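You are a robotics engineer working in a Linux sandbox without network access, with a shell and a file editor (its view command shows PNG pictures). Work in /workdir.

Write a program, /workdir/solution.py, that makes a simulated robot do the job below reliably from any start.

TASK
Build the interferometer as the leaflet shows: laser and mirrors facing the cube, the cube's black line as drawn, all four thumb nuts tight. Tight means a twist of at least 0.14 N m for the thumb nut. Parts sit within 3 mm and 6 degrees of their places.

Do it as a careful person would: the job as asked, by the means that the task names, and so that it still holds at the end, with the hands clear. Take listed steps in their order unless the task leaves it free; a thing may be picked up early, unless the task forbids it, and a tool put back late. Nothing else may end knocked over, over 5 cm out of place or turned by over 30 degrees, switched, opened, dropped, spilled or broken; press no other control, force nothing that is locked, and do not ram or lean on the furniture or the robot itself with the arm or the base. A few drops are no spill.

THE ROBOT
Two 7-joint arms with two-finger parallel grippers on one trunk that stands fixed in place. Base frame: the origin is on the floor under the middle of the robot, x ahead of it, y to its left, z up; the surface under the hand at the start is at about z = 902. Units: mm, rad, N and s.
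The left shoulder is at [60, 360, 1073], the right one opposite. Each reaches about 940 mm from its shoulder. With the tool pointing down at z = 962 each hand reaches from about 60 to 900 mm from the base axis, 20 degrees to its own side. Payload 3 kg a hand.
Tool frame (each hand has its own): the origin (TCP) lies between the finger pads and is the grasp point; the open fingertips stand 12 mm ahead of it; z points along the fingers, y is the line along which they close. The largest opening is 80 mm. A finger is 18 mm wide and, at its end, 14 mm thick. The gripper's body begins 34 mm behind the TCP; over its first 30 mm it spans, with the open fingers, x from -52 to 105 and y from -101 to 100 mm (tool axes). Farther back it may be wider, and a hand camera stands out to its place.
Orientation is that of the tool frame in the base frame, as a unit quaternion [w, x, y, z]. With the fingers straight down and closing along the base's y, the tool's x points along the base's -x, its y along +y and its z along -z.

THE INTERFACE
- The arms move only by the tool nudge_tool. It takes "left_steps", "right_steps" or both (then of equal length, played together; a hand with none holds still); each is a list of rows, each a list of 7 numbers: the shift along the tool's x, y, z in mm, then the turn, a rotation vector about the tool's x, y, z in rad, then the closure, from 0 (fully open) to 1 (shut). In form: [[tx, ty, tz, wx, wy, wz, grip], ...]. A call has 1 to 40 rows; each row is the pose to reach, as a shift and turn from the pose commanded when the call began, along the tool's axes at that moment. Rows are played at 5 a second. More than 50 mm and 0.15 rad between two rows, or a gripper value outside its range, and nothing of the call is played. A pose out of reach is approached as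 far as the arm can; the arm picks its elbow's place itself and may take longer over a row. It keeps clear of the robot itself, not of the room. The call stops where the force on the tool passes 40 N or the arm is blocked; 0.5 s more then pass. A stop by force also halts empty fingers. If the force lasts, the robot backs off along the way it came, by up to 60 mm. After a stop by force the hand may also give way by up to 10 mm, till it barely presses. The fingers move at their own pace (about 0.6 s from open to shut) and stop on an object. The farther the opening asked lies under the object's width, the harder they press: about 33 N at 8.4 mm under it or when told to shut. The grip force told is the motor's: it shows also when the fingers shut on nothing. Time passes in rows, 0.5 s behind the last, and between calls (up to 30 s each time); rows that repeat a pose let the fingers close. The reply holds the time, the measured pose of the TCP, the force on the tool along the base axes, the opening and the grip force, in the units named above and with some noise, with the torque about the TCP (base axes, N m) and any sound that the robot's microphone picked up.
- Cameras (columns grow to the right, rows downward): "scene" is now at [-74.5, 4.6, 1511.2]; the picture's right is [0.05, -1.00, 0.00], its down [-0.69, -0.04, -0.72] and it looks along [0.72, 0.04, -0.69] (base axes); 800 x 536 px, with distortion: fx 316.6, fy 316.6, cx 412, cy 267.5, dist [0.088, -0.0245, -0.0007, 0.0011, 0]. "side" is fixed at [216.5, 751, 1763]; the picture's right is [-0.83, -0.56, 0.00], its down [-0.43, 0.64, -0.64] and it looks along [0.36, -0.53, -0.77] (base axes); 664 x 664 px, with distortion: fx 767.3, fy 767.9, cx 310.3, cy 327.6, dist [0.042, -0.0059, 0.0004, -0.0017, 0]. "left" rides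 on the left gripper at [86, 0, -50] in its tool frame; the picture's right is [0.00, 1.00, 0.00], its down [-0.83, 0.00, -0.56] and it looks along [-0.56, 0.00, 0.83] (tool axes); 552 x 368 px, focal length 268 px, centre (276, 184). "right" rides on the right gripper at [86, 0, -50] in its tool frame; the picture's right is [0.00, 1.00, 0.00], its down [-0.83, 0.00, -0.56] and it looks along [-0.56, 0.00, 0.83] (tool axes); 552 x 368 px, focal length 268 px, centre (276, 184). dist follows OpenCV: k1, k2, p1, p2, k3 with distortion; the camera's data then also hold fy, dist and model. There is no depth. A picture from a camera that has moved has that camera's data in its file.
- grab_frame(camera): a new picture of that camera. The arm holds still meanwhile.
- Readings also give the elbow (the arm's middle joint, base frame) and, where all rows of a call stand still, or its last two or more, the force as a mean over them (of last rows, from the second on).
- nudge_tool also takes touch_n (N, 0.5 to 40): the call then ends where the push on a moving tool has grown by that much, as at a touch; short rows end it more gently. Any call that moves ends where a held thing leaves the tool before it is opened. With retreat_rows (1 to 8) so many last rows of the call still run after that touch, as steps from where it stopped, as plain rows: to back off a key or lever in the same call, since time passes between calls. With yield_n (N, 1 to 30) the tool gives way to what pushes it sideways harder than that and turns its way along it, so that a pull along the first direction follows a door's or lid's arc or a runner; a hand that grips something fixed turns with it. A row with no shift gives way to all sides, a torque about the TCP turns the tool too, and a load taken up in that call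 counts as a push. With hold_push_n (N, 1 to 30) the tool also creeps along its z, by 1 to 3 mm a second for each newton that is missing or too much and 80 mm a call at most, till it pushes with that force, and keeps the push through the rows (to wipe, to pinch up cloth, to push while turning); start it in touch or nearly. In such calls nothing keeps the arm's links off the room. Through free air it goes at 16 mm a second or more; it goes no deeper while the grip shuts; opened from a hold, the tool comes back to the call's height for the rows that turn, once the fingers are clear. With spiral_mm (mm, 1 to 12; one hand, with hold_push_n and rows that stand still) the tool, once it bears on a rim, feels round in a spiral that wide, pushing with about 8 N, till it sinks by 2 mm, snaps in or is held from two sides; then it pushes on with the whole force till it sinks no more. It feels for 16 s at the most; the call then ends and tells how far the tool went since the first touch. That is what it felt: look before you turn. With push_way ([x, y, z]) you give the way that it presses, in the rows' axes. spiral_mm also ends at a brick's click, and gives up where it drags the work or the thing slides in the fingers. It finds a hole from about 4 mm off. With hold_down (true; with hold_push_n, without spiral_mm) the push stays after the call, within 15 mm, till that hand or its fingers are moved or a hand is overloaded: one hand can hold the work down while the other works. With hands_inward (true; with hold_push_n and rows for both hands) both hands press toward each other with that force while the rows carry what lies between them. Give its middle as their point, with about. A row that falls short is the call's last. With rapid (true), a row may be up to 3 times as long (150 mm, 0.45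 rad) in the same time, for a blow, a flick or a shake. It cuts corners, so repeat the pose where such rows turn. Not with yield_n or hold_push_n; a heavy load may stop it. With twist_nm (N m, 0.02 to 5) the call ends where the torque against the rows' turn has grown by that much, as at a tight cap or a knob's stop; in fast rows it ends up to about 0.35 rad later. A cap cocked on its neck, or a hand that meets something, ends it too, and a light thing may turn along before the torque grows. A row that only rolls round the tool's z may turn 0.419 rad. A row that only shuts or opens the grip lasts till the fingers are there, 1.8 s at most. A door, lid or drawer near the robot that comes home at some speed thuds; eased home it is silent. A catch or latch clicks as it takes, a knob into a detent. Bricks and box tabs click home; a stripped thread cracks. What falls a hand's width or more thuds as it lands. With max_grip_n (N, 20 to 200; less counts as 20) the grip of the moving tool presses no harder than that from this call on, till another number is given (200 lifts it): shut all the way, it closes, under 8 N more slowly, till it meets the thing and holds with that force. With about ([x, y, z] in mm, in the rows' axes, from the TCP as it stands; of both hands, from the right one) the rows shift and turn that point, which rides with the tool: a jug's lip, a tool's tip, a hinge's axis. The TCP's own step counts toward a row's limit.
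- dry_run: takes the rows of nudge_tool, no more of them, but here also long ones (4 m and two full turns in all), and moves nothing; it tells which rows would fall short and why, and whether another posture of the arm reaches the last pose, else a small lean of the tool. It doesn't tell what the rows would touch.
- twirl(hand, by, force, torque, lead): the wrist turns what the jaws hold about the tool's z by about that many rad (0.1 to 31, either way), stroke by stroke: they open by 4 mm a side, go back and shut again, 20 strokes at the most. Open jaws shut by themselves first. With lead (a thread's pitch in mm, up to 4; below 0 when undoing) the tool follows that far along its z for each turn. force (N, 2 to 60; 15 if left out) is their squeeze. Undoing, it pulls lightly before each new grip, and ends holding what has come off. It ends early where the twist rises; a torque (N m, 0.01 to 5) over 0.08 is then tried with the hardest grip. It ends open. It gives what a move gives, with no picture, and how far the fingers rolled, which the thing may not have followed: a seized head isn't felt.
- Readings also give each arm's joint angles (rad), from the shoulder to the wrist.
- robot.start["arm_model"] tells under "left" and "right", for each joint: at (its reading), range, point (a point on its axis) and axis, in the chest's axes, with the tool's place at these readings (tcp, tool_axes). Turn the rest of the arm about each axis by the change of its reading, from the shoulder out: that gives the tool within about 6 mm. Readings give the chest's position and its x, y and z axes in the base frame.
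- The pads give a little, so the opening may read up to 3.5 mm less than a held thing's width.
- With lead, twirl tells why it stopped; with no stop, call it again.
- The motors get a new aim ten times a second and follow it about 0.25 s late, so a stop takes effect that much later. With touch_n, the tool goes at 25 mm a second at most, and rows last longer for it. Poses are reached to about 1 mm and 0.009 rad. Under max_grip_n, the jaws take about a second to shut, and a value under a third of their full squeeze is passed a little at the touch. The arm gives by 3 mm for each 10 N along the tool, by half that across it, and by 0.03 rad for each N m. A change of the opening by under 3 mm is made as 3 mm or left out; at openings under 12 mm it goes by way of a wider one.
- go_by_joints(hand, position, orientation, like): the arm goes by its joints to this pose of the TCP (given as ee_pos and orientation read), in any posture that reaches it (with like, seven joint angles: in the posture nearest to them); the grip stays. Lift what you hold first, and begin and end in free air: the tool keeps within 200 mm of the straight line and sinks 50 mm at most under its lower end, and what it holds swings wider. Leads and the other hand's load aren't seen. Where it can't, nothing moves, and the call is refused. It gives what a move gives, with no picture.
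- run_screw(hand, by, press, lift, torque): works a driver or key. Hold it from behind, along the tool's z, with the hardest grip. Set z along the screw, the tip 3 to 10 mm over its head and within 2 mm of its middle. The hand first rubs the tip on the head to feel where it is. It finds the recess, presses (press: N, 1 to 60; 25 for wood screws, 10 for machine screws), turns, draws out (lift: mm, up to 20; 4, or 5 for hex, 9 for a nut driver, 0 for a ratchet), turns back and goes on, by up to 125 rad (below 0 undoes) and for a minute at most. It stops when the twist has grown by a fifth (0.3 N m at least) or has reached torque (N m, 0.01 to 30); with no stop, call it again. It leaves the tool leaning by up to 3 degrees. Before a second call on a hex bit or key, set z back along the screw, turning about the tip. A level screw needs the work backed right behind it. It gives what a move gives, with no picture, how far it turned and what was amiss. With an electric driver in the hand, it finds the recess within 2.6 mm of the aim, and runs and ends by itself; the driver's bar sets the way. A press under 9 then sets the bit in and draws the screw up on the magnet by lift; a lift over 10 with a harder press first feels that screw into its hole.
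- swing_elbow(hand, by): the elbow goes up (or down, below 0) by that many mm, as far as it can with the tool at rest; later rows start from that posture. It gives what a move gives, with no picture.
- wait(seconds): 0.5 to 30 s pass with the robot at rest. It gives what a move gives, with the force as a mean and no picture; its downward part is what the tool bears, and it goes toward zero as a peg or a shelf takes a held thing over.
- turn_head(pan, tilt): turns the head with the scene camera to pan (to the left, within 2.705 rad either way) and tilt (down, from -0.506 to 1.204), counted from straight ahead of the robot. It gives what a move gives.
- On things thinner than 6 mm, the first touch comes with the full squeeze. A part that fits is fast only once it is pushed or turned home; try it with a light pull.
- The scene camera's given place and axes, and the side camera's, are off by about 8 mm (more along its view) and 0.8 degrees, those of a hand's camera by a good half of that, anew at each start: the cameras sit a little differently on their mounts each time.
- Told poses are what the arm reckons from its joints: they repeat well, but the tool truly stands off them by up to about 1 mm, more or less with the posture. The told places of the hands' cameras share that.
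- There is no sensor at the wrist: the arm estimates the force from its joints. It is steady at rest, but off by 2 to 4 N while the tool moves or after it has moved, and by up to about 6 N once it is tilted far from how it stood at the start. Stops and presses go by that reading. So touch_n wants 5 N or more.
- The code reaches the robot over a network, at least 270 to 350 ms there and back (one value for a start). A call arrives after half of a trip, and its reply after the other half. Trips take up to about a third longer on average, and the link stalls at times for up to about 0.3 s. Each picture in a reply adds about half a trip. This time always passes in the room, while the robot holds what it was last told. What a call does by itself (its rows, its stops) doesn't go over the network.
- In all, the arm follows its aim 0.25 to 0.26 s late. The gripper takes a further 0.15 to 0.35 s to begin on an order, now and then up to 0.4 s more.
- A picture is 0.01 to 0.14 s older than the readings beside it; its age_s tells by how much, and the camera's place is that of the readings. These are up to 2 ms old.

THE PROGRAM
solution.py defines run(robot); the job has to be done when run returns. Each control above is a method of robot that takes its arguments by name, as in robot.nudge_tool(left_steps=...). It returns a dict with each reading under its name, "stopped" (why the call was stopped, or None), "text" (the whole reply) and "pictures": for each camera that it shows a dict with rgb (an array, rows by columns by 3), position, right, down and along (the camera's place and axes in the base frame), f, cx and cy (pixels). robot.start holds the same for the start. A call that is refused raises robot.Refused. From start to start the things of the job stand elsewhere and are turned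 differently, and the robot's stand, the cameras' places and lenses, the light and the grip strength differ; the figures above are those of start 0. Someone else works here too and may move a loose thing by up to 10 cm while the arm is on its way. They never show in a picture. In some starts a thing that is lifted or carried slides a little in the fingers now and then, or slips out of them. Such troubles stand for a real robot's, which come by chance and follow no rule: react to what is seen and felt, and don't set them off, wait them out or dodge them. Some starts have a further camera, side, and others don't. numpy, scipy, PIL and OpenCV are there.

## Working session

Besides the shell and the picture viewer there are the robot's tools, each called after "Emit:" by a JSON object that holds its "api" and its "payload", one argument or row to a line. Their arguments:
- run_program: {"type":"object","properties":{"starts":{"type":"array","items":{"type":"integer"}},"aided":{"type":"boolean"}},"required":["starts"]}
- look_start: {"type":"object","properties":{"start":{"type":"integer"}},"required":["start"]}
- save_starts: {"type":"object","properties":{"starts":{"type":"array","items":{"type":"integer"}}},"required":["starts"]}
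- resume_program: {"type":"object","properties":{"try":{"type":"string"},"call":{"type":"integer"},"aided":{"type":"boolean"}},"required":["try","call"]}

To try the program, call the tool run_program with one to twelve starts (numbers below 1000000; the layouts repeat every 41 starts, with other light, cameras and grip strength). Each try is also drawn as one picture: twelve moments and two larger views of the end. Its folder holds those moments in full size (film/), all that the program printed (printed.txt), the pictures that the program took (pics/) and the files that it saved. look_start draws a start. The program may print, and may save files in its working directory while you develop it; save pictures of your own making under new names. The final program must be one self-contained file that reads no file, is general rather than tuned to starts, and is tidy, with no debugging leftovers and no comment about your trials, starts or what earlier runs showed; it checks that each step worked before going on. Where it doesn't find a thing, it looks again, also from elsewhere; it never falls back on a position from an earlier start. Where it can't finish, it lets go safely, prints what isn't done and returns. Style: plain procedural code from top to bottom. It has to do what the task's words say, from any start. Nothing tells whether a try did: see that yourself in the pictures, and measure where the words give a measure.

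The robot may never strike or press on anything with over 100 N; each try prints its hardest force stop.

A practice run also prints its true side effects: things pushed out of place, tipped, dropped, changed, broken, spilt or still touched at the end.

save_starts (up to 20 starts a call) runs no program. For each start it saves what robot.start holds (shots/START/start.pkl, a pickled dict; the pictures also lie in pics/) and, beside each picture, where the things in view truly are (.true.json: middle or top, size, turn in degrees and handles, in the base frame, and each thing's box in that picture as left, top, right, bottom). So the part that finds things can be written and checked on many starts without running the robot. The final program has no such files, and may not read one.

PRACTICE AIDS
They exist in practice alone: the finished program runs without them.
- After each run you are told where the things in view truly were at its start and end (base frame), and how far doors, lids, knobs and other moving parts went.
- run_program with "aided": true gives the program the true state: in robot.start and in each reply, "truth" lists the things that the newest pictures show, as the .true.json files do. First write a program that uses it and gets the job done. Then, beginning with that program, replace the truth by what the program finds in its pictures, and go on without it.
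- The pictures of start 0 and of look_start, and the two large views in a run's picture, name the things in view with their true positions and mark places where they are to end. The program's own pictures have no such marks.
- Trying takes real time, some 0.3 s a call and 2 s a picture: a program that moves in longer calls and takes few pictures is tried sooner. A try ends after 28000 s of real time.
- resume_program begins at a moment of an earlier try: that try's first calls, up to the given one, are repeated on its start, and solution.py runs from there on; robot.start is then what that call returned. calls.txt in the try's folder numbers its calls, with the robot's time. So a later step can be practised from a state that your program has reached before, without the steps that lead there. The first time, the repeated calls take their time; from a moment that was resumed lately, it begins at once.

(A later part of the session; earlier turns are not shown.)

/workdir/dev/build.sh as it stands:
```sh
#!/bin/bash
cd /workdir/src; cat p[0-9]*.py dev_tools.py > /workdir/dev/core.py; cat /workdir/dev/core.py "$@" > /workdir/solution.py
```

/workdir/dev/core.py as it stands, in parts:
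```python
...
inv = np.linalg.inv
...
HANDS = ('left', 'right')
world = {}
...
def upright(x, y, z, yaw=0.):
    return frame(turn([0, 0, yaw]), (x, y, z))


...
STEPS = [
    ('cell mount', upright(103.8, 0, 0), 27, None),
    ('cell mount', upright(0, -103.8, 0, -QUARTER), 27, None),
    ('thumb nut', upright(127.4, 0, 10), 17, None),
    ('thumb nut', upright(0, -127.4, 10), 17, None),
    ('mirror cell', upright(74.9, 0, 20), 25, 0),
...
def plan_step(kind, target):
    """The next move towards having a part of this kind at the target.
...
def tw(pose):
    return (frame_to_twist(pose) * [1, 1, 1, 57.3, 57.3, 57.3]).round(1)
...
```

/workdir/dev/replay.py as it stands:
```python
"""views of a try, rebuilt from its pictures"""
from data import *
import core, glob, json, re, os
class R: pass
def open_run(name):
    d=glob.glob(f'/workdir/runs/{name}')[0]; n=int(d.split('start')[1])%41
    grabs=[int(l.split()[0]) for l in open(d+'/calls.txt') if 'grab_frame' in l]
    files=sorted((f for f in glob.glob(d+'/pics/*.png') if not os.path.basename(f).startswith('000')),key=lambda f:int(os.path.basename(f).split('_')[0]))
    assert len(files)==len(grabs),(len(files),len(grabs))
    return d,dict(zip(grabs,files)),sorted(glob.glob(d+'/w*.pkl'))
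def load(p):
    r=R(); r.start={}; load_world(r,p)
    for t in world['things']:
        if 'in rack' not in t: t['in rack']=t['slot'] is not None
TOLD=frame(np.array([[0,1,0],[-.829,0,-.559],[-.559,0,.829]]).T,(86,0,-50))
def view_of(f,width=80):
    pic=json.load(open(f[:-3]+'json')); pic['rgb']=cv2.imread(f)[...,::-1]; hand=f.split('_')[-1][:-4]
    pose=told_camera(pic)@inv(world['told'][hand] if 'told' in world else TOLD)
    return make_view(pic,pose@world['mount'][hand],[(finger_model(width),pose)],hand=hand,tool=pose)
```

```bash
cd /workdir; cat src/p8.py; cat src/dev_tools.py
```

```text
# Looking round

IN_FRONT = upright(620, 0, 902 - MAT_LEVEL)
PLATE_LOOKS = [((10, 25), 330, 0, -.4), ((10, 25), 280, -1.1, -.2), ((20, 25), 290, .8, -.1), ((0, 0), 210, -.4, .15),
               ((-10, 40), 200, -1.7, -.4)]
BENCH_LOOKS = [(-220, 130), (-220, 400), (-30, 430), (-10, 260), (170, 290), (170, 450)]


def set_up(robot):
    start = robot.start
    world.update({'robot': robot, 'reading': dict(start), 'arm model': start['arm_model'], 'arms': {}, 'mount': {},
                  'chest': frame(np.transpose(start['chest axes']), start['chest position']), 'closure': dict.fromkeys(HANDS, 0.),
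                  'plate': IN_FRONT, 'leaflet': IN_FRONT @ BEHIND_PLATE, 'rack': None, 'things': [],
                  'plan': None, 'carrying': None, 'failures': {hand: [] for hand in HANDS}})
    for hand in HANDS:
        places, axes, pose = skeleton(hand, np.array(start[hand + '_joint angles']))
        low, high = start['arm_model'][hand]['range'][6]
        world['arms'][hand] = (places[0], -np.sign(pose[:3, 2] @ axes[6]) * (low + high) / 2, (high - low) / 2)
        world['mount'][hand] = inv(tool(hand)) @ told_camera(start['pictures'][hand])


def find_plate():
    """Find the plate roughly with the head's camera, turning the head if it isn't seen clearly."""
    pictures = [world['robot'].start['pictures']['scene']]
    for pan in (0., .4, -.4, 0.):
        score, pose = guess_plate([make_view(picture, told_camera(picture)) for picture in pictures], IN_FRONT, 260)
        note('scene', score)  # DEV
        if score > .5:
            world.update(plate=pose, leaflet=pose @ BEHIND_PLATE)
            return
        command('turn_head', pan=pan, tilt=.8)
        pictures.append(command('grab_frame', camera='scene')['pictures']['scene'])
    raise LookupError('the base plate is not to be seen')


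def calibrate(hand, first):
    """Look at the plate from several sides. The first hand measures its height, the second takes that as known."""
    views = []
    for swerve in (0, .4, -.4):
        for (x, y), distance, yaw, pitch in PLATE_LOOKS:
            views += look(hand, carry(world['plate'], [x, y, 0]), distance, side_of(hand) * yaw + swerve, pitch)
        if first:
            world['plate'] = guess_plate(views, world['plate'], 48)[1]
        support = fit_plate(hand, views, 15. if first else .1)
        note('plate', hand, support, tw(world['plate']))  # DEV
        if support > .7:
            return views
    raise RuntimeError(f'the {hand} camera does not make out the plate')


def survey(hand):
    views = []
    for x, y in BENCH_LOOKS:
        place = carry(world['plate'], [x, 25 + side_of(hand) * y, 0])
        views += look(hand, place, 290, -.5 * azimuth(hand, place), -.3)
    return views


def take_stock():
    """Find the plate, calibrate both hand cameras on it, and find the leaflet and the parts."""
    world.update(rack=None, things=[])
    find_plate()
    views = []
    hands = sorted(HANDS, key=lambda hand: norm(world['plate'][:3, 3] - world['arms'][hand][0]))
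    for hand in hands:
        views += calibrate(hand, hand == hands[0]) + survey(hand)
    fit_leaflet(views)
    for kind, *_ in STEPS:
        slot = RACK_SLOTS[kind][len(missing(kind))] if kind in RACK_SLOTS else None
        world['things'].append({'kind': kind, 'model': MODELS[kind], 'slot': slot, 'in rack': slot is not None, 'tight': False})
        forget(world['things'][-1], world['plate'][:3, 3])
    for guess in reversed(examine(find_blobs(views, surroundings()), views, 'standing')):
        for thing in missing(guess['kind']) * is_possible(MODELS[guess['kind']], guess['pose']):
            forget(thing, guess['pose'][:3, 3])
    return True


def look_for(thing):
    """Search for a lost thing round its last place, with one hand and then with the other, and then everywhere."""
    views, doubtful, place = [], [], thing['last place']
    for hand in sorted(HANDS, key=lambda hand: norm(place - world['arms'][hand][0])):
        close = [view for distance, yaw in ((240, -1.2), (240, 1.2), (330, 0)) for view in look(hand, place, distance, yaw)]
        if close:
            views += close
            review(views, place)
            search_seats(thing, views)
            doubtful += identify(views, place, 150) if thing['pose'] is None else []
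        if thing['pose'] is not None:
            break
    else:
        doubtful += identify(views + survey('left') + survey('right'), place, 900)
        for guess in sorted(doubtful, key=lambda guess: -guess['score']):
            if guess['score'] > .48 and guess['kind'] == thing['kind']:
                accept(guess)
    thing['sought'] = True


# Taking and placing

def lower(hand, level, pace=1.5, touch=8.):
    """Go straight down to a level until the hand meets something. Returns the level reached."""
    way = level - tool(hand)[2, 3]
    stopped = shift(hand, np.linspace(0, way * UP, int(abs(way) / pace) + 2)[1:], touch_n=touch)
    if stopped: note('   lower', stopped[:170], tool(hand)[2, 3] - level, world['reading'][hand + '_ft_force'])  # DEV
    reached = tool(hand)[2, 3]
    if not stopped and reached > level + 1.2:
        shift(hand, [(reached - level) * UP])
    return reached


def settle(hand, goal, point):
    """Bring a point that rides with the tool more exactly over its place than a single move does."""
    play(hand, path(hand, tool(hand), goal))
    for attempt in range(15):
        miss = carry(goal - tool(hand), point) * [1, 1, 0]
        miss *= abs(miss) > .2
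        if not miss.any():
            break
        shift(hand, [2 * np.sign(miss), .7 * miss, .7 * miss])


def refit(thing, pose, views, reaches=(8, 5, 3, 2), **spreads):
    """Fit a thing to close views. Returns the share of its edges that match, and its pose."""
    result = fit([loose_body(thing['model'], pose, **spreads)], views, reaches, surroundings(thing), wobble=STEADY)
    keep('fit', views[-1], [(thing['model'], result['poses'][0])])  # DEV
    note('  fit', world['n'], result['support'][0], result['seen'][0], tw(inv(pose) @ result['poses'][0]))  # DEV
    return result['support'][0], views[-1]['camera'] @ inv(result['cameras'][-1]) @ result['poses'][0]


def lose(thing, place):
    forget(thing, place)
    raise RuntimeError(f'the {thing["kind"]} is not where it should be')


def fit_held(thing, held, view, pivot, spreads):
    """Fit a held thing to a view from its own hand. Returns the share of its edges that match, and its pose in the tool."""
    result = fit([(thing['model'], view['tool'] @ held, pivot, np.array(spreads))], [view], (10, 6, 4, 3, 2),
                 surroundings(thing), wobble=FIXED)
    note('  held', opening(view['hand']), result['support'][0], result['seen'][0], tw(inv(view['tool']) @ result['poses'][0] @ inv(thing['held'])))  # DEV
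    return result['support'][0], inv(view['tool']) @ result['poses'][0]


def take(plan):
    """Pick a thing up and measure how it sits in the fingers."""
    hand, thing, hold = plan['hand'], plan['thing'], plan['hold']
    park(other_hand(hand))
    if world['closure'][hand] > 0:
        set_jaws(hand, 80)
    grasp = plan['start'] @ hold
    travel(hand, raised(grasp, max(60, world['plate'][2, 3] + 85 - grasp[2, 3])))
    arrange_elbow(hand, path(hand, tool(hand), grasp))
    views = [snapshot(hand)]
    support, pose = refit(thing, plan['start'], views, (10, 6, 4, 3, 2), rise=.7)
    if support < .55:
        lose(thing, grasp[:3, 3])
    thing['pose'] = pose
    grasp, gap = pose @ hold, min(plan['width'] + OPEN_TO_TAKE, 80)
    set_jaws(hand, gap)
    play(hand, path(hand, tool(hand), raised(grasp, tool(hand)[2, 3] - grasp[2, 3] - 5)))
    if lower(hand, grasp[2, 3], 3.) > grasp[2, 3] + 2:
        lose(thing, grasp[:3, 3])
    support, pose = refit(thing, pose, views + [snapshot(hand)], (5, 3, 2, 2), rise=1.)
    set_jaws(hand, 0)
    if not -4 - 40 * plan['skew'] < opening(hand) - plan['width'] < 2:
        set_jaws(hand, gap)
        lose(thing, grasp[:3, 3])
    offset = twist_to_frame(frame_to_twist(inv(tool(hand)) @ pose @ hold) * [1, 0, 1, 0, 1, 0])
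    thing.update({'pose': None, 'in rack': False, 'held': offset @ inv(hold)})
    world['carrying'] = plan
    view = snapshot(hand)
    level = view['tool'] @ frame(turn([0, np.arctan2(view['tool'][2, 0], view['tool'][2, 2]), 0]))
    thing['support'], thing['held'] = fit_held(thing, thing['held'], view, level, [.8, .4, .15, .007, .015, .007])
    keep('held', view, [(thing['model'], view['tool'] @ thing['held'])])  # DEV
    lifts = np.arange(25, 101, 15)
    free = clearance(height_maps(), [raised(tool(hand) @ thing['held'], lift) for lift in lifts], thing['model']['edges'][:, :3]) > 0
    if STRESS: world['drop in'] = world['dice'].integers(1, 38) if world['dice'].random() < STRESS / (1 + 2 * thing.get('drops', 0)) else None  # DEV
    go_up(hand, lifts[free.argmax()])


def check_hold(hand, thing):
    """Take a picture of the held thing and follow it if it has slid in the fingers. Returns the view."""
    view, model = snapshot(hand), thing['model']
    support, held = fit_held(thing, thing['held'], view, view['tool'], [.4, .3, .4, .007, .015, .007])
    change = frame_to_twist(held @ inv(thing['held']))
    if support < .8 * thing['support'] or norm(change[:3]) > .8 or norm(change[3:]) > .03:
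        shifts = grid(np.arange(-6, 7), [0], np.arange(-3, 4)).reshape(-1, 3)
        tries = []
        for sunk, angle in itertools.product(np.arange(0, 43, 6), np.arange(-.6, .61, .06)):
            pose = raised(view['tool'] @ frame(turn([0, angle, 0])) @ thing['held'], -sunk)
            scores = edge_scores(model, pose, shifts @ view['tool'][:3, :3].T, [view], surroundings(thing))
            tries.append((scores.max(), frame(EYE, shifts[scores.argmax()]) @ inv(view['tool']) @ pose))
        guesses = [thing['held']] + [guess for _, guess in sorted(tries, key=lambda item: -item[0])[:6]]
        fits = [fit_held(thing, guess, view, view['tool'], [3, .3, 3, .01, .1, .01]) for guess in guesses]
        support, held = max(fits + [(support + .04, held)], key=lambda item: item[0])
        keep('slid', view, [(thing['model'], view['tool'] @ held)])  # DEV
        note('  SLID', world['n'], support, tw(held @ inv(thing['held'])))  # DEV
    if support < .4:
        raise RuntimeError(f'the {thing["kind"]} has shifted in the fingers')
    thing.update(held=held, support=support)
    return view


def sight_target(views, target, base, load=()):
    """Where the arm has to take a place on the plate to be, judged from the plate and the parts on it."""
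    placed = [thing for thing in world['things'] if thing['step'] is not None]
    bodies = [(PLATE, world['plate'], world['plate'], FIXED)] + [loose_body(thing['model'], thing['pose'], .4, .1, .003) for thing in placed]
    views = [dict(view, screens=view['screens'] + [(thing['model'], view['tool'] @ thing['held']) for thing in load]) for view in views]
    result = fit(bodies, views, (6, 4, 3, 2), wobble=STEADY, mount=spread(.8, .8, .002, .002))
    error = views[-1]['camera'] @ inv(result['cameras'][-1])
    t0 = target  # DEV
    for thing, pose in zip(placed, result['poses'][1:]):
        if thing['step'] == base:
            target = pose @ inv(thing['pose']) @ target
    keep('above', views[-1], [(b[0], error @ p) for b, p in zip(bodies, result['poses'])] + [(t['model'], views[-1]['tool'] @ t['held']) for t in load])  # DEV
    note('  target', world['n'], result['support'][0], result['seen'][0], (error @ t0 - t0)[:3, 3], tw(inv(t0) @ target))  # DEV
    return error @ target


def insert(plan, depth, base):
    """Lower the held thing into its place. Returns that place as the arm reckons it, and the gap left under the thing."""
    hand, thing = plan['hand'], plan['thing']
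    travel(hand, raised(plan['end'], depth + 45) @ inv(thing['held']), thing)
    arrange_elbow(hand, path(hand, tool(hand), plan['end'] @ inv(thing['held'])))
    views = [check_hold(hand, thing)]
    play(hand, path(hand, tool(hand), raised(plan['end'], depth + 7) @ inv(thing['held']), 12.))
    views.append(check_hold(hand, thing))
    target = sight_target(views, plan['end'], base, [thing])
    goal = target @ inv(thing['held'])
    settle(hand, raised(goal, depth + 3), carry(thing['held'], thing['model'].get('meets', [0, 0, 0])))
    gap = lower(hand, goal[2, 3] - 3) - goal[2, 3]
    if gap > thing['model'].get('thread', 0) + 2.5:
        before = tool(hand)  # DEV
        reply = command('nudge_tool', **{hand + '_steps': [[0.] * 6 + [1.]] * 2}, hold_push_n=8., spiral_mm=3., push_way=(-tool(hand)[2, :3]).tolist())
        note('  SPIRAL', gap, reply['stopped'], reply['text'].split('head pan')[-1][20:], (inv(before) @ tool(hand))[:3, 3], tw(inv(target) @ tool(hand) @ thing['held']))  # DEV
        gap = lower(hand, goal[2, 3] - 3) - goal[2, 3]
    note('  gap', gap, world['reading'][hand + '_ft_force'])  # DEV
    return target, gap


def let_go(plan, pose):
    """Open the fingers, rise, and look where the thing stands. Returns its pose."""
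    hand, thing = plan['hand'], plan['thing']
    thing.update(pose=pose, held=None)
    world['carrying'] = None
    world['drop in'] = None  # DEV
    set_jaws(hand, plan['width'] + OPEN_TO_LEAVE)
    go_up(hand, 60)
    set_jaws(hand, 80)
    views = [snapshot(hand)]
    support, pose = refit(thing, pose, views, rise=1.)
    if support < .5:
        lose(thing, pose[:3, 3])
    thing['pose'] = right_way_round(thing['model'], pose, views, surroundings(thing), 8.)
    return thing['pose']


def set_down(plan):
    hand, thing = plan['hand'], plan['thing']
    goal = tipped(thing['model'], plan['end'], (plan['end'] @ inv(thing['held']))[None], plan['lean'])[0][0]
    travel(hand, raised(goal, 45), thing)
    lower(hand, goal[2, 3] - 4, 2.5)
    let_go(plan, plan['end'])


def sits_at(model, pose, target):
    """Whether a part's pose looks like the target. A nut may still stand on top of its thread."""
    miss, thread = carry(inv(target) @ pose, model['middle']) - model['middle'], model.get('thread', 0)
    miss[2] -= np.clip(miss[2], -3, thread)
    twist = 0 if thread else wrap(yaw_of(inv(target) @ pose), 2 * np.pi / model['turns'])
    return norm(miss) < 2.8 and norm([*swing(target[:3, 2], pose[:3, 2]), twist]) < (.12 if thread else .07)


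def put(plan, number):
    """Put the held thing into its place on the plate and check that it sits there."""
    thing, (_, _, depth, base) = plan['thing'], STEPS[number]
    thread = thing['model'].get('thread', 0)
    for _ in range(3):
        target, gap = insert(plan, depth, base)
        if gap < thread + 2.5:
            break
        go_up(plan['hand'], depth + 15 - gap)
    else:
        raise RuntimeError(f'the {thing["kind"]} does not go into its place')
    if not sits_at(thing['model'], let_go(plan, raised(target, thread)), target):
        raise RuntimeError(f'the {thing["kind"]} does not sit right')
    thing.update(pose=raised(plan['end'], thread), step=number)


# Screwing the nuts, whose thread has a pitch of 1 mm

TIGHT, NUT_OPENING = .14, 32


def plan_strokes(nut, seat):
    """The hand, first tool pose and length of the strokes that turn a nut clockwise."""
    maps, step = height_maps(nut), .1
    best = (0, None, None, 0)
    for hand, tilt in itertools.product(HANDS, np.arange(-.5, .51, .1)):
        hold = tool_pose([0, 0, 19], 0, [0, tilt, 0]) @ upright(0, 0, -3)
        poses = np.array([seat @ upright(0, 0, 0, -step * k) @ hold for k in range(90)])
        roll, room = posture(hand, poses)
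        free = (room > 3) & (posture(hand, raised(poses, 60))[1] > 0) & (clearance(maps, poses, hand_points(34)) >= 3)
        for first in range(63):
            length = step * (np.append(free[first:first + 25], False).argmin() - 1)
            score = length - 3 * abs(tilt) - .05 * abs(roll[first] + length / 2) + .001 * room[first]
            if length > .3 and score + 9 > best[0]:
                best = (score + 9, hand, poses[first], length)
    return best[1:]


def stroke(hand, start, stud, angle):
    """Let go of a nut, turn back, grip it and turn it clockwise by an angle."""
    world['closure'][hand] = 1 - NUT_OPENING / 80
    stopped = play(hand, [tool(hand), *path(hand, tool(hand), start)])
    world['closure'][hand] = 1.
    if stopped or play(hand, [about(stud, -part) @ tool(hand) for part in np.linspace(0, angle, int(angle / .14) + 2)]):
        raise RuntimeError('the hand met something while turning a nut')
    if abs(opening(hand) - 21) > 3:
        raise RuntimeError('the nut is not between the fingers')


def bears_twist(hand, start, angle):
    """Tighten a nut with the wrist's own torque limit. Returns whether the twist rose to that limit."""
    set_jaws(hand, NUT_OPENING)
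    play(hand, path(hand, tool(hand), start))
    reply = command('twirl', hand=hand, by=angle, force=33., torque=TIGHT + .06)
    note('  twirl', reply['stopped'], opening(hand), tw(inv(start) @ tool(hand)), reply.get('sound', ''))  # DEV
    set_jaws(hand, NUT_OPENING)
    return 'rose to the torque' in (reply['stopped'] or '')


def screw(nut, seat):
    """Run a nut down its stud, tighten it, and check its twist and its height."""
    hand, start, length = plan_strokes(nut, seat)
    if hand is None:
        raise RuntimeError('there is no room to turn the nut')
    note('  strokes', hand, length, np.degrees(np.arccos(-start[2, 2])))  # DEV
    park(other_hand(hand))
    travel(hand, raised(start, 50))
    arrange_elbow(hand, [start] + [about(seat[:3, 3], -angle) @ start for angle in np.arange(0, length, .2)])
    error = sight_target([snapshot(hand)], seat, None) @ inv(seat)
    start, stud = error @ start, (error @ seat)[:3, 3]
    set_jaws(hand, NUT_OPENING)
    play(hand, path(hand, tool(hand), raised(start, 45)))
    if lower(hand, start[2, 3], 3.) > start[2, 3] + 3:
        raise RuntimeError('the fingers do not get round the nut')
    for _ in range(int(2 * np.pi * (nut['pose'][2, 3] - seat[2, 3] + .3) / length) + 1):
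        stroke(hand, start, stud, length)
    for _ in range(4):
        tight = bears_twist(hand, start, min(length, .5))
        if tight:
            break
        stroke(hand, start, stud, length)
    set_jaws(hand, NUT_OPENING)
    go_up(hand, 60)
    set_jaws(hand, 80)
    pose = refit(nut, error @ seat, [snapshot(hand)], shift=.2, rise=3.)[1]
    height = pose[2, 3] - stud[2]
    nut.update(pose=raised(seat, np.clip(height, .5, 6)), tight=tight and height < 1.5)
    if not nut['tight']:
        raise RuntimeError('the nut is not tight yet')
    nut['pose'] = seat


# The job

def recover():
    """After a mishap, set down what is still held, open the fingers and bring the hands up."""
    plan, world['carrying'] = world['carrying'], None
    if plan:
        hand, thing = plan['hand'], plan['thing']
        set_jaws(hand, 0)
        if opening(hand) > EMPTY:
            world['carrying'] = plan
            set_down(plan_set_down(plan))
        else:
            forget(thing, tool(hand)[:3, 3])
    for hand in HANDS:
        height = tool(hand)[2, 3] - world['plate'][2, 3]
        if world['closure'][hand] == 1:
            set_jaws(hand, opening(hand) + OPEN_TO_LEAVE)
        if height < 125:
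            go_up(hand, 130 - height)


def work_on(number):
    """Do the next thing that a step of the leaflet needs. Returns whether the step is done."""
    kind, target = STEPS[number][0], world['plate'] @ STEPS[number][1]
    thing = placed(number)
    if STRESS and thing: thing['tight'] = True  # DEV
    if thing is None or (kind == 'thumb nut' and not thing['tight']): save_world(number)  # DEV
    if thing:
        if kind == 'thumb nut' and not thing['tight']:
            screw(thing, target)
        return True
    for thing in world['things']:
        if thing['pose'] is None and (thing['kind'] == kind or not thing['sought']):
            look_for(thing)
    for thing in world['things']:
        if thing['kind'] == kind and thing['pose'] is not None and sits_at(thing['model'], thing['pose'], target):
            thing.update(pose=raised(target, thing['model'].get('thread', 0)), step=number)
            return False
    plan = world['plan'] = plan_step(kind, target)
    note(number, plan['thing']['kind'], plan['hand'], plan['final'], plan['cost'], plan['width'], plan['hold'][:3, 3], 'tilts', np.degrees([np.arccos(-(plan[k] @ plan['hold'])[2, 2]) for k in ('start', 'end')]).round(), plan['lean'] or '', plan['skew'] or '')  # DEV
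    take(plan)
    if plan['final']:
        put(plan, number)
    else:
        set_down(plan)
    world['plan'] = None
    return False


def inspect():
    """Look over the finished work and forget the parts that aren't in their places."""
    hand = min(HANDS, key=lambda hand: norm(world['plate'][:3, 3] - world['arms'][hand][0]))
    views = []
    for (x, y), yaw in (((0, 100), -1.2), ((0, 100), 1.2), ((30, -30), 1.2), ((30, -30), -1.2), ((20, 20), 0)):
        views += look(hand, carry(world['plate'], [x, y, 25]), 260, yaw)
    things = list(world['things'])
    bodies = [loose_body(thing['model'], thing['pose'], 1.5, 1.5, .02) for thing in things]
    result = fit(bodies + [(PLATE, world['plate'], world['plate'], FIXED)], views, (4, 3, 2, 2), mount=spread(.8, .8, .002, .002))
    keep('end', dict(views[-1], camera=result['cameras'][-1]), [(b[0], p) for b, p in zip(bodies, result['poses'])])  # DEV
    note('inspect', result['support'], result['seen'], np.array([norm((t['pose'] - p)[:3, 3]) for t, p in zip(things, result['poses'])]))  # DEV
    for thing, pose, support in zip(things, result['poses'], result['support']):
        if support < .3 or not sits_at(thing['model'], pose, thing['pose']):
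            print(f'The {thing["kind"]} of step {thing["step"] + 1} has left its place.')
            forget(thing, thing['pose'][:3, 3])
    return True


def retire():
    for hand in HANDS:
        park(hand)
    return True


def persist(action, *arguments):
    """Repeat an action until it is done, recovering from each mishap. Returns whether it got done."""
    patience, troubled = 20, False
    while patience > 0:
        patience -= 1
        try:
            if troubled:
                recover()
            troubled = False
            if action(*arguments):
                return True
        except (RuntimeError, LookupError, world['robot'].Refused) as trouble:
            print(f'Trouble: {trouble}.')
            if type(trouble) in (KeyError, IndexError): raise  # DEV
            note(f'TROUBLE {arguments}: {trouble}', world['calls'], tw(inv(world['plate']) @ tool('left'))[:3], tw(inv(world['plate']) @ tool('right'))[:3])  # DEV
            plan, world['plan'], troubled = world['plan'], None, True
            patience -= 7 * isinstance(trouble, LookupError)
            if plan:
                stuck = world['carrying'] and opening(plan['hand']) > EMPTY
                world['failures'][plan['hand']].append(plan['end' if stuck else 'start'] @ plan['hold'])
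    return False


def undone():
    """What is left of the job, in words."""
    left = []
    for number, (kind, *_) in enumerate(STEPS):
        if placed(number) is None:
            left.append(f'step {number + 1}, the {kind}, is not in its place')
        elif kind == 'thumb nut' and not placed(number)['tight']:
            left.append(f'step {number + 1}, the {kind}, is not tight')
    return left


def build():
    if STRESS:  # DEV
        for number, (kind, _, _, base) in enumerate(STEPS):  # DEV
            base = {2: 0, 3: 1, 10: 9, 11: 10, 12: 10}.get(number, base)  # DEV
            if (base is None or placed(base)) and not persist(work_on, number): note('FAILED', number); persist(lambda: recover() or True)  # DEV
        return  # DEV
    for _ in range(3):
        if not all(persist(work_on, number) for number in range(len(STEPS))) or not persist(inspect) or not undone():
            return


def run(robot):
    set_up(robot)
    world['dice'] = np.random.default_rng(int(abs(robot.start['left_ee_pos'][0] * 1000 + robot.start['right_ee_pos'][1] * 77)) + SEED)  # DEV
    if persist(take_stock):
        build()
    persist(lambda: recover() or retire())
    print('Not done: ' + '; '.join(undone()) + '.' if undone() else 'The interferometer is built.')
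np.set_printoptions(precision=2, suppress=True, linewidth=200)
def note(*a):
    with open('log.txt', 'a') as f:
        print(*[round(float(x), 2) if isinstance(x, (float, np.floating)) else x for x in a], file=f)
def tw(pose):
    return (frame_to_twist(pose) * [1, 1, 1, 57.3, 57.3, 57.3]).round(1)
def keep(tag, view, items=()):
    im = cv2.resize((255 * (view['rgb'][..., ::-1] / 255.) ** .7).astype(np.uint8), None, fx=2, fy=2, interpolation=cv2.INTER_CUBIC)
    for m, X in items:
        rows = visible_edges(m, X, view, [(a, b) for a, b in items if b is not X])
        for q in (project(view, carry(inv(view['camera']) @ X, rows[:, :3])) + .5) * 2 - .5:
            im[int(round(q[1])), int(round(q[0]))] = (0, 255, 0)
    world['n'] = world.get('n', 0) + 1
    cv2.imwrite(f"k{world['n']:03d}_{tag}.jpg", im, [cv2.IMWRITE_JPEG_QUALITY, 93])
import pickle
def save_world(tag):
    w = {k: v for k, v in world.items() if k not in ('robot', 'things', 'reading', 'carrying')}
    w['things'] = [{k: v for k, v in t.items() if k != 'model'} for t in world['things']]
    pickle.dump(w, open(f"w{world.get('calls', 0):04d}_{tag}.pkl", 'wb'))
def load_world(robot, path):
    w = pickle.load(open(path, 'rb'))
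    for t in w['things']: t['model'] = MODELS[t['kind']]
    world.update(w, robot=robot, reading=dict(robot.start), carrying=None)

STRESS, SEED = 0., 0
def stress(hand, rows):
    if world['carrying'] and world.get('drop in') is not None:
        if world['drop in'] < len(rows):
            k, world['drop in'] = world['drop in'], None
            thing = world['carrying']['thing']; thing['drops'] = thing.get('drops', 0) + 1
            rows = rows[:k + 1]; rows.append(rows[-1][:6] + [max(0., 1 - (opening(hand) + 8) / 80)])
            note('  DROP', thing['kind'], k)
        else:
            world['drop in'] -= len(rows)
    return rows
```

```bash
cd /workdir; cat dev/lg.sh; grep -n -B12 -A8 "no thumb nut" runs/023_start14/log.txt | cut -c1-220; grep -n "review brass" runs/023_start14/log.txt; dev/build.sh; tail -3 solution.py
```

```text
#!/bin/bash
# the log of a try from the first step on, without the routine lines and the uneventful steps
python3 - "$1" <<'P'
import sys,re
L=open(f'/workdir/runs/{sys.argv[1]}/log.txt').read().split('\n'); L=L[next((i for i,l in enumerate(L) if l.startswith('0 ')),0):]
L=[re.sub(r'(\d)\.\d\d?(?=[ \]])|(\d)\.(?=[ \]])',lambda m:m.group(0),re.sub(' +',' ',l)).replace('slipped out of the fingers','SLIP').replace('is not where it should be','LOST') for l in L if not re.match(r'  (held|fit|target|gap|strokes|twirl the|review|ways| lower)',l)]
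out=[]
for i,l in enumerate(L):
    plain=re.match(r'\d+ .* True',l) and (i+1<len(L) and re.match(r'\d+ |inspect|$',L[i+1])) and not (i and L[i-1].startswith((' found','TROU')))
    if l.startswith(' SPIRAL'): l=' SPIRAL '+l.split()[1]
    if l.startswith('inspect') or l.startswith(' DROP') or plain or not l: continue
    l=l[:140]
    if out and re.sub(r'[\d.\- ]','',l)==re.sub(r'[\d.\- ]','',out[-1]): continue
    out.append(l)
print(*out,sep='\n')
P
196-  held 20.9 0.57 99.0 [-0.2 -0.  -0.   0.  -0.3 -0. ]
197-  target 92 0.88 270.0 [-1.03  0.84 -0.69] [-0. -0.  0.  0.  0. -0.]
198-   lower stopped in row 9 (right hand): the force on the tool changed by as much as was asked; the commanded pose now lies on the row's line, as far along as the tool got 18.76 [1.1, -0.9, 1.4]
199-  SPIRAL 15.76 stopped in row 2 (right hand): it sank and bears again, or is held from two sides; the commanded pose is now the measured one 37]
200-stopped in row 2 (right hand): it sank and bears again, or is held from two sides; the commanded pose is now the measured one [ 0.25 -0.27 10.04] [-1.2  0.4  5.8  0.2  0.3  0. ]
201-   lower stopped in row 6 (right hand): the force on the tool changed by as much as was asked; the commanded pose now lies on the row's line, as far along as the tool got 8.66 [2.4, 0.9, 0.4]
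202-  gap 5.66 [2.4, 0.9, 0.4]
203-  fit 93 0.59 123.0 [-0.4  0.4 -0.4  0.4  0.8  0.1]
204-  strokes left 2.4 0.09
205-  target 94 0.94 234.0 [-0.61  0.12 -0.41] [ 0.  0.  0. -0.  0.  0.]
206-  twirl the twist at the wrist rose to the torque asked for 32.8 [ 0.4 -0.4  0.4 -0.1  0.   1.8] 
207-  fit 95 0.68 110.0 [-0.  -0.  -1.1  0.1 -1.   0. ]
208:TROUBLE (12,): no thumb nut can be taken 616 [ 22.4 147.8 143.7] [-177.6 -340.3  324.3]
209-  review None 0.92 343.0
210-  review blue 0.61 322.0
211-  found thumb nut 0.8 [ 236.3 -218.   -12.     1.3   -2.5    2.8]
212-12 lens cell right False -0.3 9.0 [ 0.  0. 43.] tilts [1. 0.]  
213-  fit 97 0.77 86.0 [ 1.4  0.7 -0.2  0.9 -0.6  0.3]
214-  fit 98 0.67 150.0 [-0.1 -0.1 -0.1 -0.2 -0.2  0.5]
215-  held 8.3 0.63 52.0 [ 0.2 -0.   0.   0.2 -0.1 -0. ]
216-   lower stopped in row 20 (right hand): the force on the tool changed by as much as was asked; the commanded pose now lies on the row's line, as far along as the tool got 3.39 [0.1, 0.9, 0.5]
82:  review brass 0.74 325.0
        else:
            world['drop in'] -= len(rows)
    return rows
```

```bash
cd /workdir; ls runs/023_start14/*.pkl | tail -14; cat dev/t18.py; cat dev/t12.py
```

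```text
runs/023_start14/w0404_7.pkl
runs/023_start14/w0417_7.pkl
runs/023_start14/w0447_8.pkl
runs/023_start14/w0473_9.pkl
runs/023_start14/w0495_10.pkl
runs/023_start14/w0517_11.pkl
runs/023_start14/w0551_11.pkl
runs/023_start14/w0616_12.pkl
runs/023_start14/w0639_12.pkl
runs/023_start14/w0657_12.pkl
runs/023_start14/w0686_12.pkl
runs/023_start14/w0737_13.pkl
runs/023_start14/w0758_14.pkl
runs/023_start14/w0781_15.pkl
"""plan from a saved world"""
from replay import *
import sys,time
load(sys.argv[1]); number=int(sys.argv[1].split('_')[-1][:-4])
for t in world['things']: t.setdefault('in rack',t['slot'] is not None)
world['failures']={h:[] for h in HANDS}
kind,place,*_=STEPS[number]
print(tw(inv(world['plate'])@world['leaflet']))
for attempt in range(4):
    t0=time.time(); plan=plan_step(kind,world['plate']@place); H=plan['hold']
    print(round(time.time()-t0),plan['thing']['kind'],plan['hand'],plan['final'],round(plan['cost'],2),'w',plan['width'],'skew',plan['skew'],tw(H),np.degrees([np.arccos(-(plan[k]@H)[2,2]) for k in('start','end')]),tw(inv(world['plate'])@plan['start']),tw(inv(world['plate'])@plan['end']), clearance(height_maps(plan['thing']),plan['start']@H,hand_points(min(plan['width']+14,80))),posture(plan['hand'],plan['start']@H))
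    plan['thing']['pose']=plan['end']
    if plan['final']: break
from fake import *
import time
def move(h,g): follow(h,path(h,tool(h),g))
for n in map(int,sys.argv[1:]):
    r=prepare(n); t0=time.time(); out=[]; Z=[]
    try:
        for h in HANDS:
            for (x,y),d,yaw,p in PLATE_LOOKS:
                park(other_hand(h)); travel(h,viewpoint(h,carry(world['plate'],[x,y,0]),d,side_of(h)*yaw,p,height_maps())[1])
            for x,y in BENCH_LOOKS:
                pl=carry(world['plate'],[x,25+side_of(h)*y,0]); travel(h,viewpoint(h,pl,290,-.5*azimuth(h,pl),-.3,height_maps())[1])
    except RuntimeError as e: out.append(f'SURVEY {e}')
    j0=r.joints
    for number,(kind,place,depth,base) in enumerate(STEPS):
        for attempt in range(4):
            try: plan=plan_step(kind,world['plate']@place)
            except LookupError:
                out.append(f'{number} INF'); t=[t for t in world['things'] if t['kind']==kind and t['step'] is None][0]; t.update(pose=world['plate']@place,step=number); break
            h,t,H=plan['hand'],plan['thing'],plan['hold']
            if t['kind']!=kind or plan['skew']: out.append((t['kind'],plan['skew']))
            tl=np.degrees([np.arccos(-(plan[k]@H)[2,2]) for k in('start','end')])
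            if not plan['final'] or (number!=6 and tl[1]>18): out.append('%d%s%s c%.1f %d/%d'%(number,h[0],'' if plan['final'] else '*',plan['cost'],*tl.round()))
            try:
                park(other_hand(h)); set_jaws(h,80); g=plan['start']@H; travel(h,raised(g,max(60,997-g[2,3]))); set_jaws(h,plan['width']+14); move(h,g); set_jaws(h,plan['width'])
                t['held']=inv(H); move(h,raised(g,25)); r.z=[]; travel(h,raised(plan['end'],depth*plan['final']+45)@H,t); Z.append((len(r.z),int(np.mean(r.z)-g[2,3]))); move(h,plan['end']@H); t['pose']=plan['end']; move(h,raised(tool(h),60))
            except RuntimeError as e: out.append(f'{number} {e}'); t['pose']=plan['end']
            if plan['final']: t['step']=number; break
    print(n,PL[n],'%ds calls %d joints %d+%d bad %d'%(time.time()-t0,r.calls,j0,r.joints-j0,r.bad),out,flush=True)
```

```bash
cd /workdir; cat > dev/t25.py <<'E'
"""plan from a saved world with the lost nut put at perturbed places"""
from replay import *
import sys,time,copy
rng=np.random.default_rng(1)
for k in range(8):
    load('/workdir/runs/023_start14/w0616_12.pkl')
    for t in world['things']: t.setdefault('in rack',t['slot'] is not None and t['step'] is None)
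    world['failures']={h:[] for h in HANDS}
    nut=[t for t in world['things'] if t['pose'] is None][0]
    nut['pose']=world['plate']@upright(236.3+rng.normal(0,3),-218+rng.normal(0,3),-12)
    if k==0:
        for t in world['things']: print(t['kind'],t['step'],tw(inv(world['plate'])@t['pose']))
        print(tw(world['plate']), tw(inv(world['plate'])@world['rack']), tw(inv(world['plate'])@world['leaflet']))
    kind,place,*_=STEPS[12]
    out=[]
    for attempt in range(4):
        t0=time.time()
        try: plan=plan_step(kind,world['plate']@place)
        except LookupError: out.append('INF'); break
        H=plan['hold']
        out.append((round(time.time()-t0),plan['thing']['kind'],plan['hand'],plan['final'],round(plan['cost'],2),round(plan['skew'],2),np.degrees([np.arccos(-(plan[k]@H)[2,2]) for k in('start','end')]).round().tolist()))
        plan['thing']['pose']=plan['end']
        if plan['final']: break
    print(k,out,flush=True)
E
cd /tmp/w 2>/dev/null || mkdir -p /tmp/w && cd /tmp/w; timeout 550 python3 /workdir/dev/t25.py
```

```text
cell mount 0 [103.8   0.    0.   -0.    0.    0. ]
cell mount 1 [  -0.  -103.8    0.    -0.    -0.   -90. ]
thumb nut None [ 237.3 -215.5  -12.    -0.     0.     0. ]
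thumb nut 2 [127.4   0.   10.   -0.    0.    0. ]
mirror cell 5 [ -0.  -74.9  20.   -0.   -0.  -90. ]
mirror cell 4 [74.9  0.  20.  -0.   0.   0. ]
prism table 6 [ -0.   0.   0.  -0.  -0. -90.]
splitter cube 7 [-0.   0.  27.3 -0.   0.  90. ]
laser riser 8 [ -0. 147.   0.  -0.  -0. -90.]
laser head 9 [ -0.  147.   26.1  -0.   -0.  -90. ]
clamp bridge 10 [ -0.  147.   26.1  -0.    0.   90. ]
thumb nut 11 [ 23.5 147.   62.1  -0.    0.    0. ]
thumb nut 3 [  -0.  -127.4   10.    -0.     0.     0. ]
lens holder None [-173.2  -95.2  -13.2    0.1   -0.3  128.5]
lens cell None [ 124.  -222.8   -6.3    1.1   -0.7  -88.4]
viewing screen None [-74.8 277.  -10.6  -0.2  -0.6  51.4]
[685.  -86.8 910.2   0.1  -0.   -0.4] [ 125.6 -277.8  -10.5    1.1   -0.7  -88.4] [182.6  26.1 -10.9   0.   -0.    0.2]
0 [(18, 'lens cell', 'right', False, np.float64(-0.3), np.float64(0.0), [1.0, 0.0]), (9, 'thumb nut', 'right', False, np.float64(2.24), np.float64(0.12), [45.0, 45.0]), (1, 'thumb nut', 'right', True, np.float64(0.64), np.float64(0.0), [0.0, 0.0])]
1 [(8, 'lens cell', 'right', False, np.float64(-0.3), np.float64(0.0), [1.0, 0.0]), (3, 'thumb nut', 'right', False, np.float64(2.82), np.float64(0.0), [45.0, 45.0]), (2, 'thumb nut', 'left', True, np.float64(0.57), np.float64(0.0), [0.0, 0.0])]
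2 [(13, 'lens cell', 'right', False, np.float64(-0.3), np.float64(0.0), [1.0, 0.0]), (10, 'thumb nut', 'right', False, np.float64(2.32), np.float64(0.12), [45.0, 45.0]), (1, 'thumb nut', 'right', True, np.float64(0.64), np.float64(0.0), [0.0, 0.0])]
3 [(12, 'lens cell', 'right', False, np.float64(-0.3), np.float64(0.0), [1.0, 0.0]), (16, 'thumb nut', 'right', False, np.float64(2.2), np.float64(0.12), [45.0, 45.0]), (1, 'thumb nut', 'right', True, np.float64(0.64), np.float64(0.0), [0.0, 0.0])]
4 [(12, 'lens cell', 'right', False, np.float64(-0.3), np.float64(0.0), [1.0, 0.0]), (9, 'thumb nut', 'right', False, np.float64(2.26), np.float64(0.12), [45.0, 45.0]), (1, 'thumb nut', 'right', True, np.float64(0.64), np.float64(0.0), [0.0, 0.0])]
5 [(12, 'lens cell', 'right', False, np.float64(-0.3), np.float64(0.0), [1.0, 0.0]), (15, 'thumb nut', 'right', False, np.float64(2.23), np.float64(0.12), [45.0, 45.0]), (1, 'thumb nut', 'right', True, np.float64(0.64), np.float64(0.0), [0.0, 0.0])]
6 [(7, 'lens cell', 'right', False, np.float64(-0.3), np.float64(0.0), [1.0, 0.0]), (3, 'thumb nut', 'right', False, np.float64(2.83), np.float64(0.0), [45.0, 45.0]), (1, 'thumb nut', 'left', True, np.float64(0.57), np.float64(0.0), [0.0, 0.0])]
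7 [(11, 'lens cell', 'right', False, np.float64(-0.3), np.float64(0.0), [1.0, 0.0]), (12, 'thumb nut', 'right', False, np.float64(2.21), np.float64(0.12), [45.0, 45.0]), (2, 'thumb nut', 'right', True, np.float64(0.64), np.float64(0.0), [0.0, 0.0])]
```

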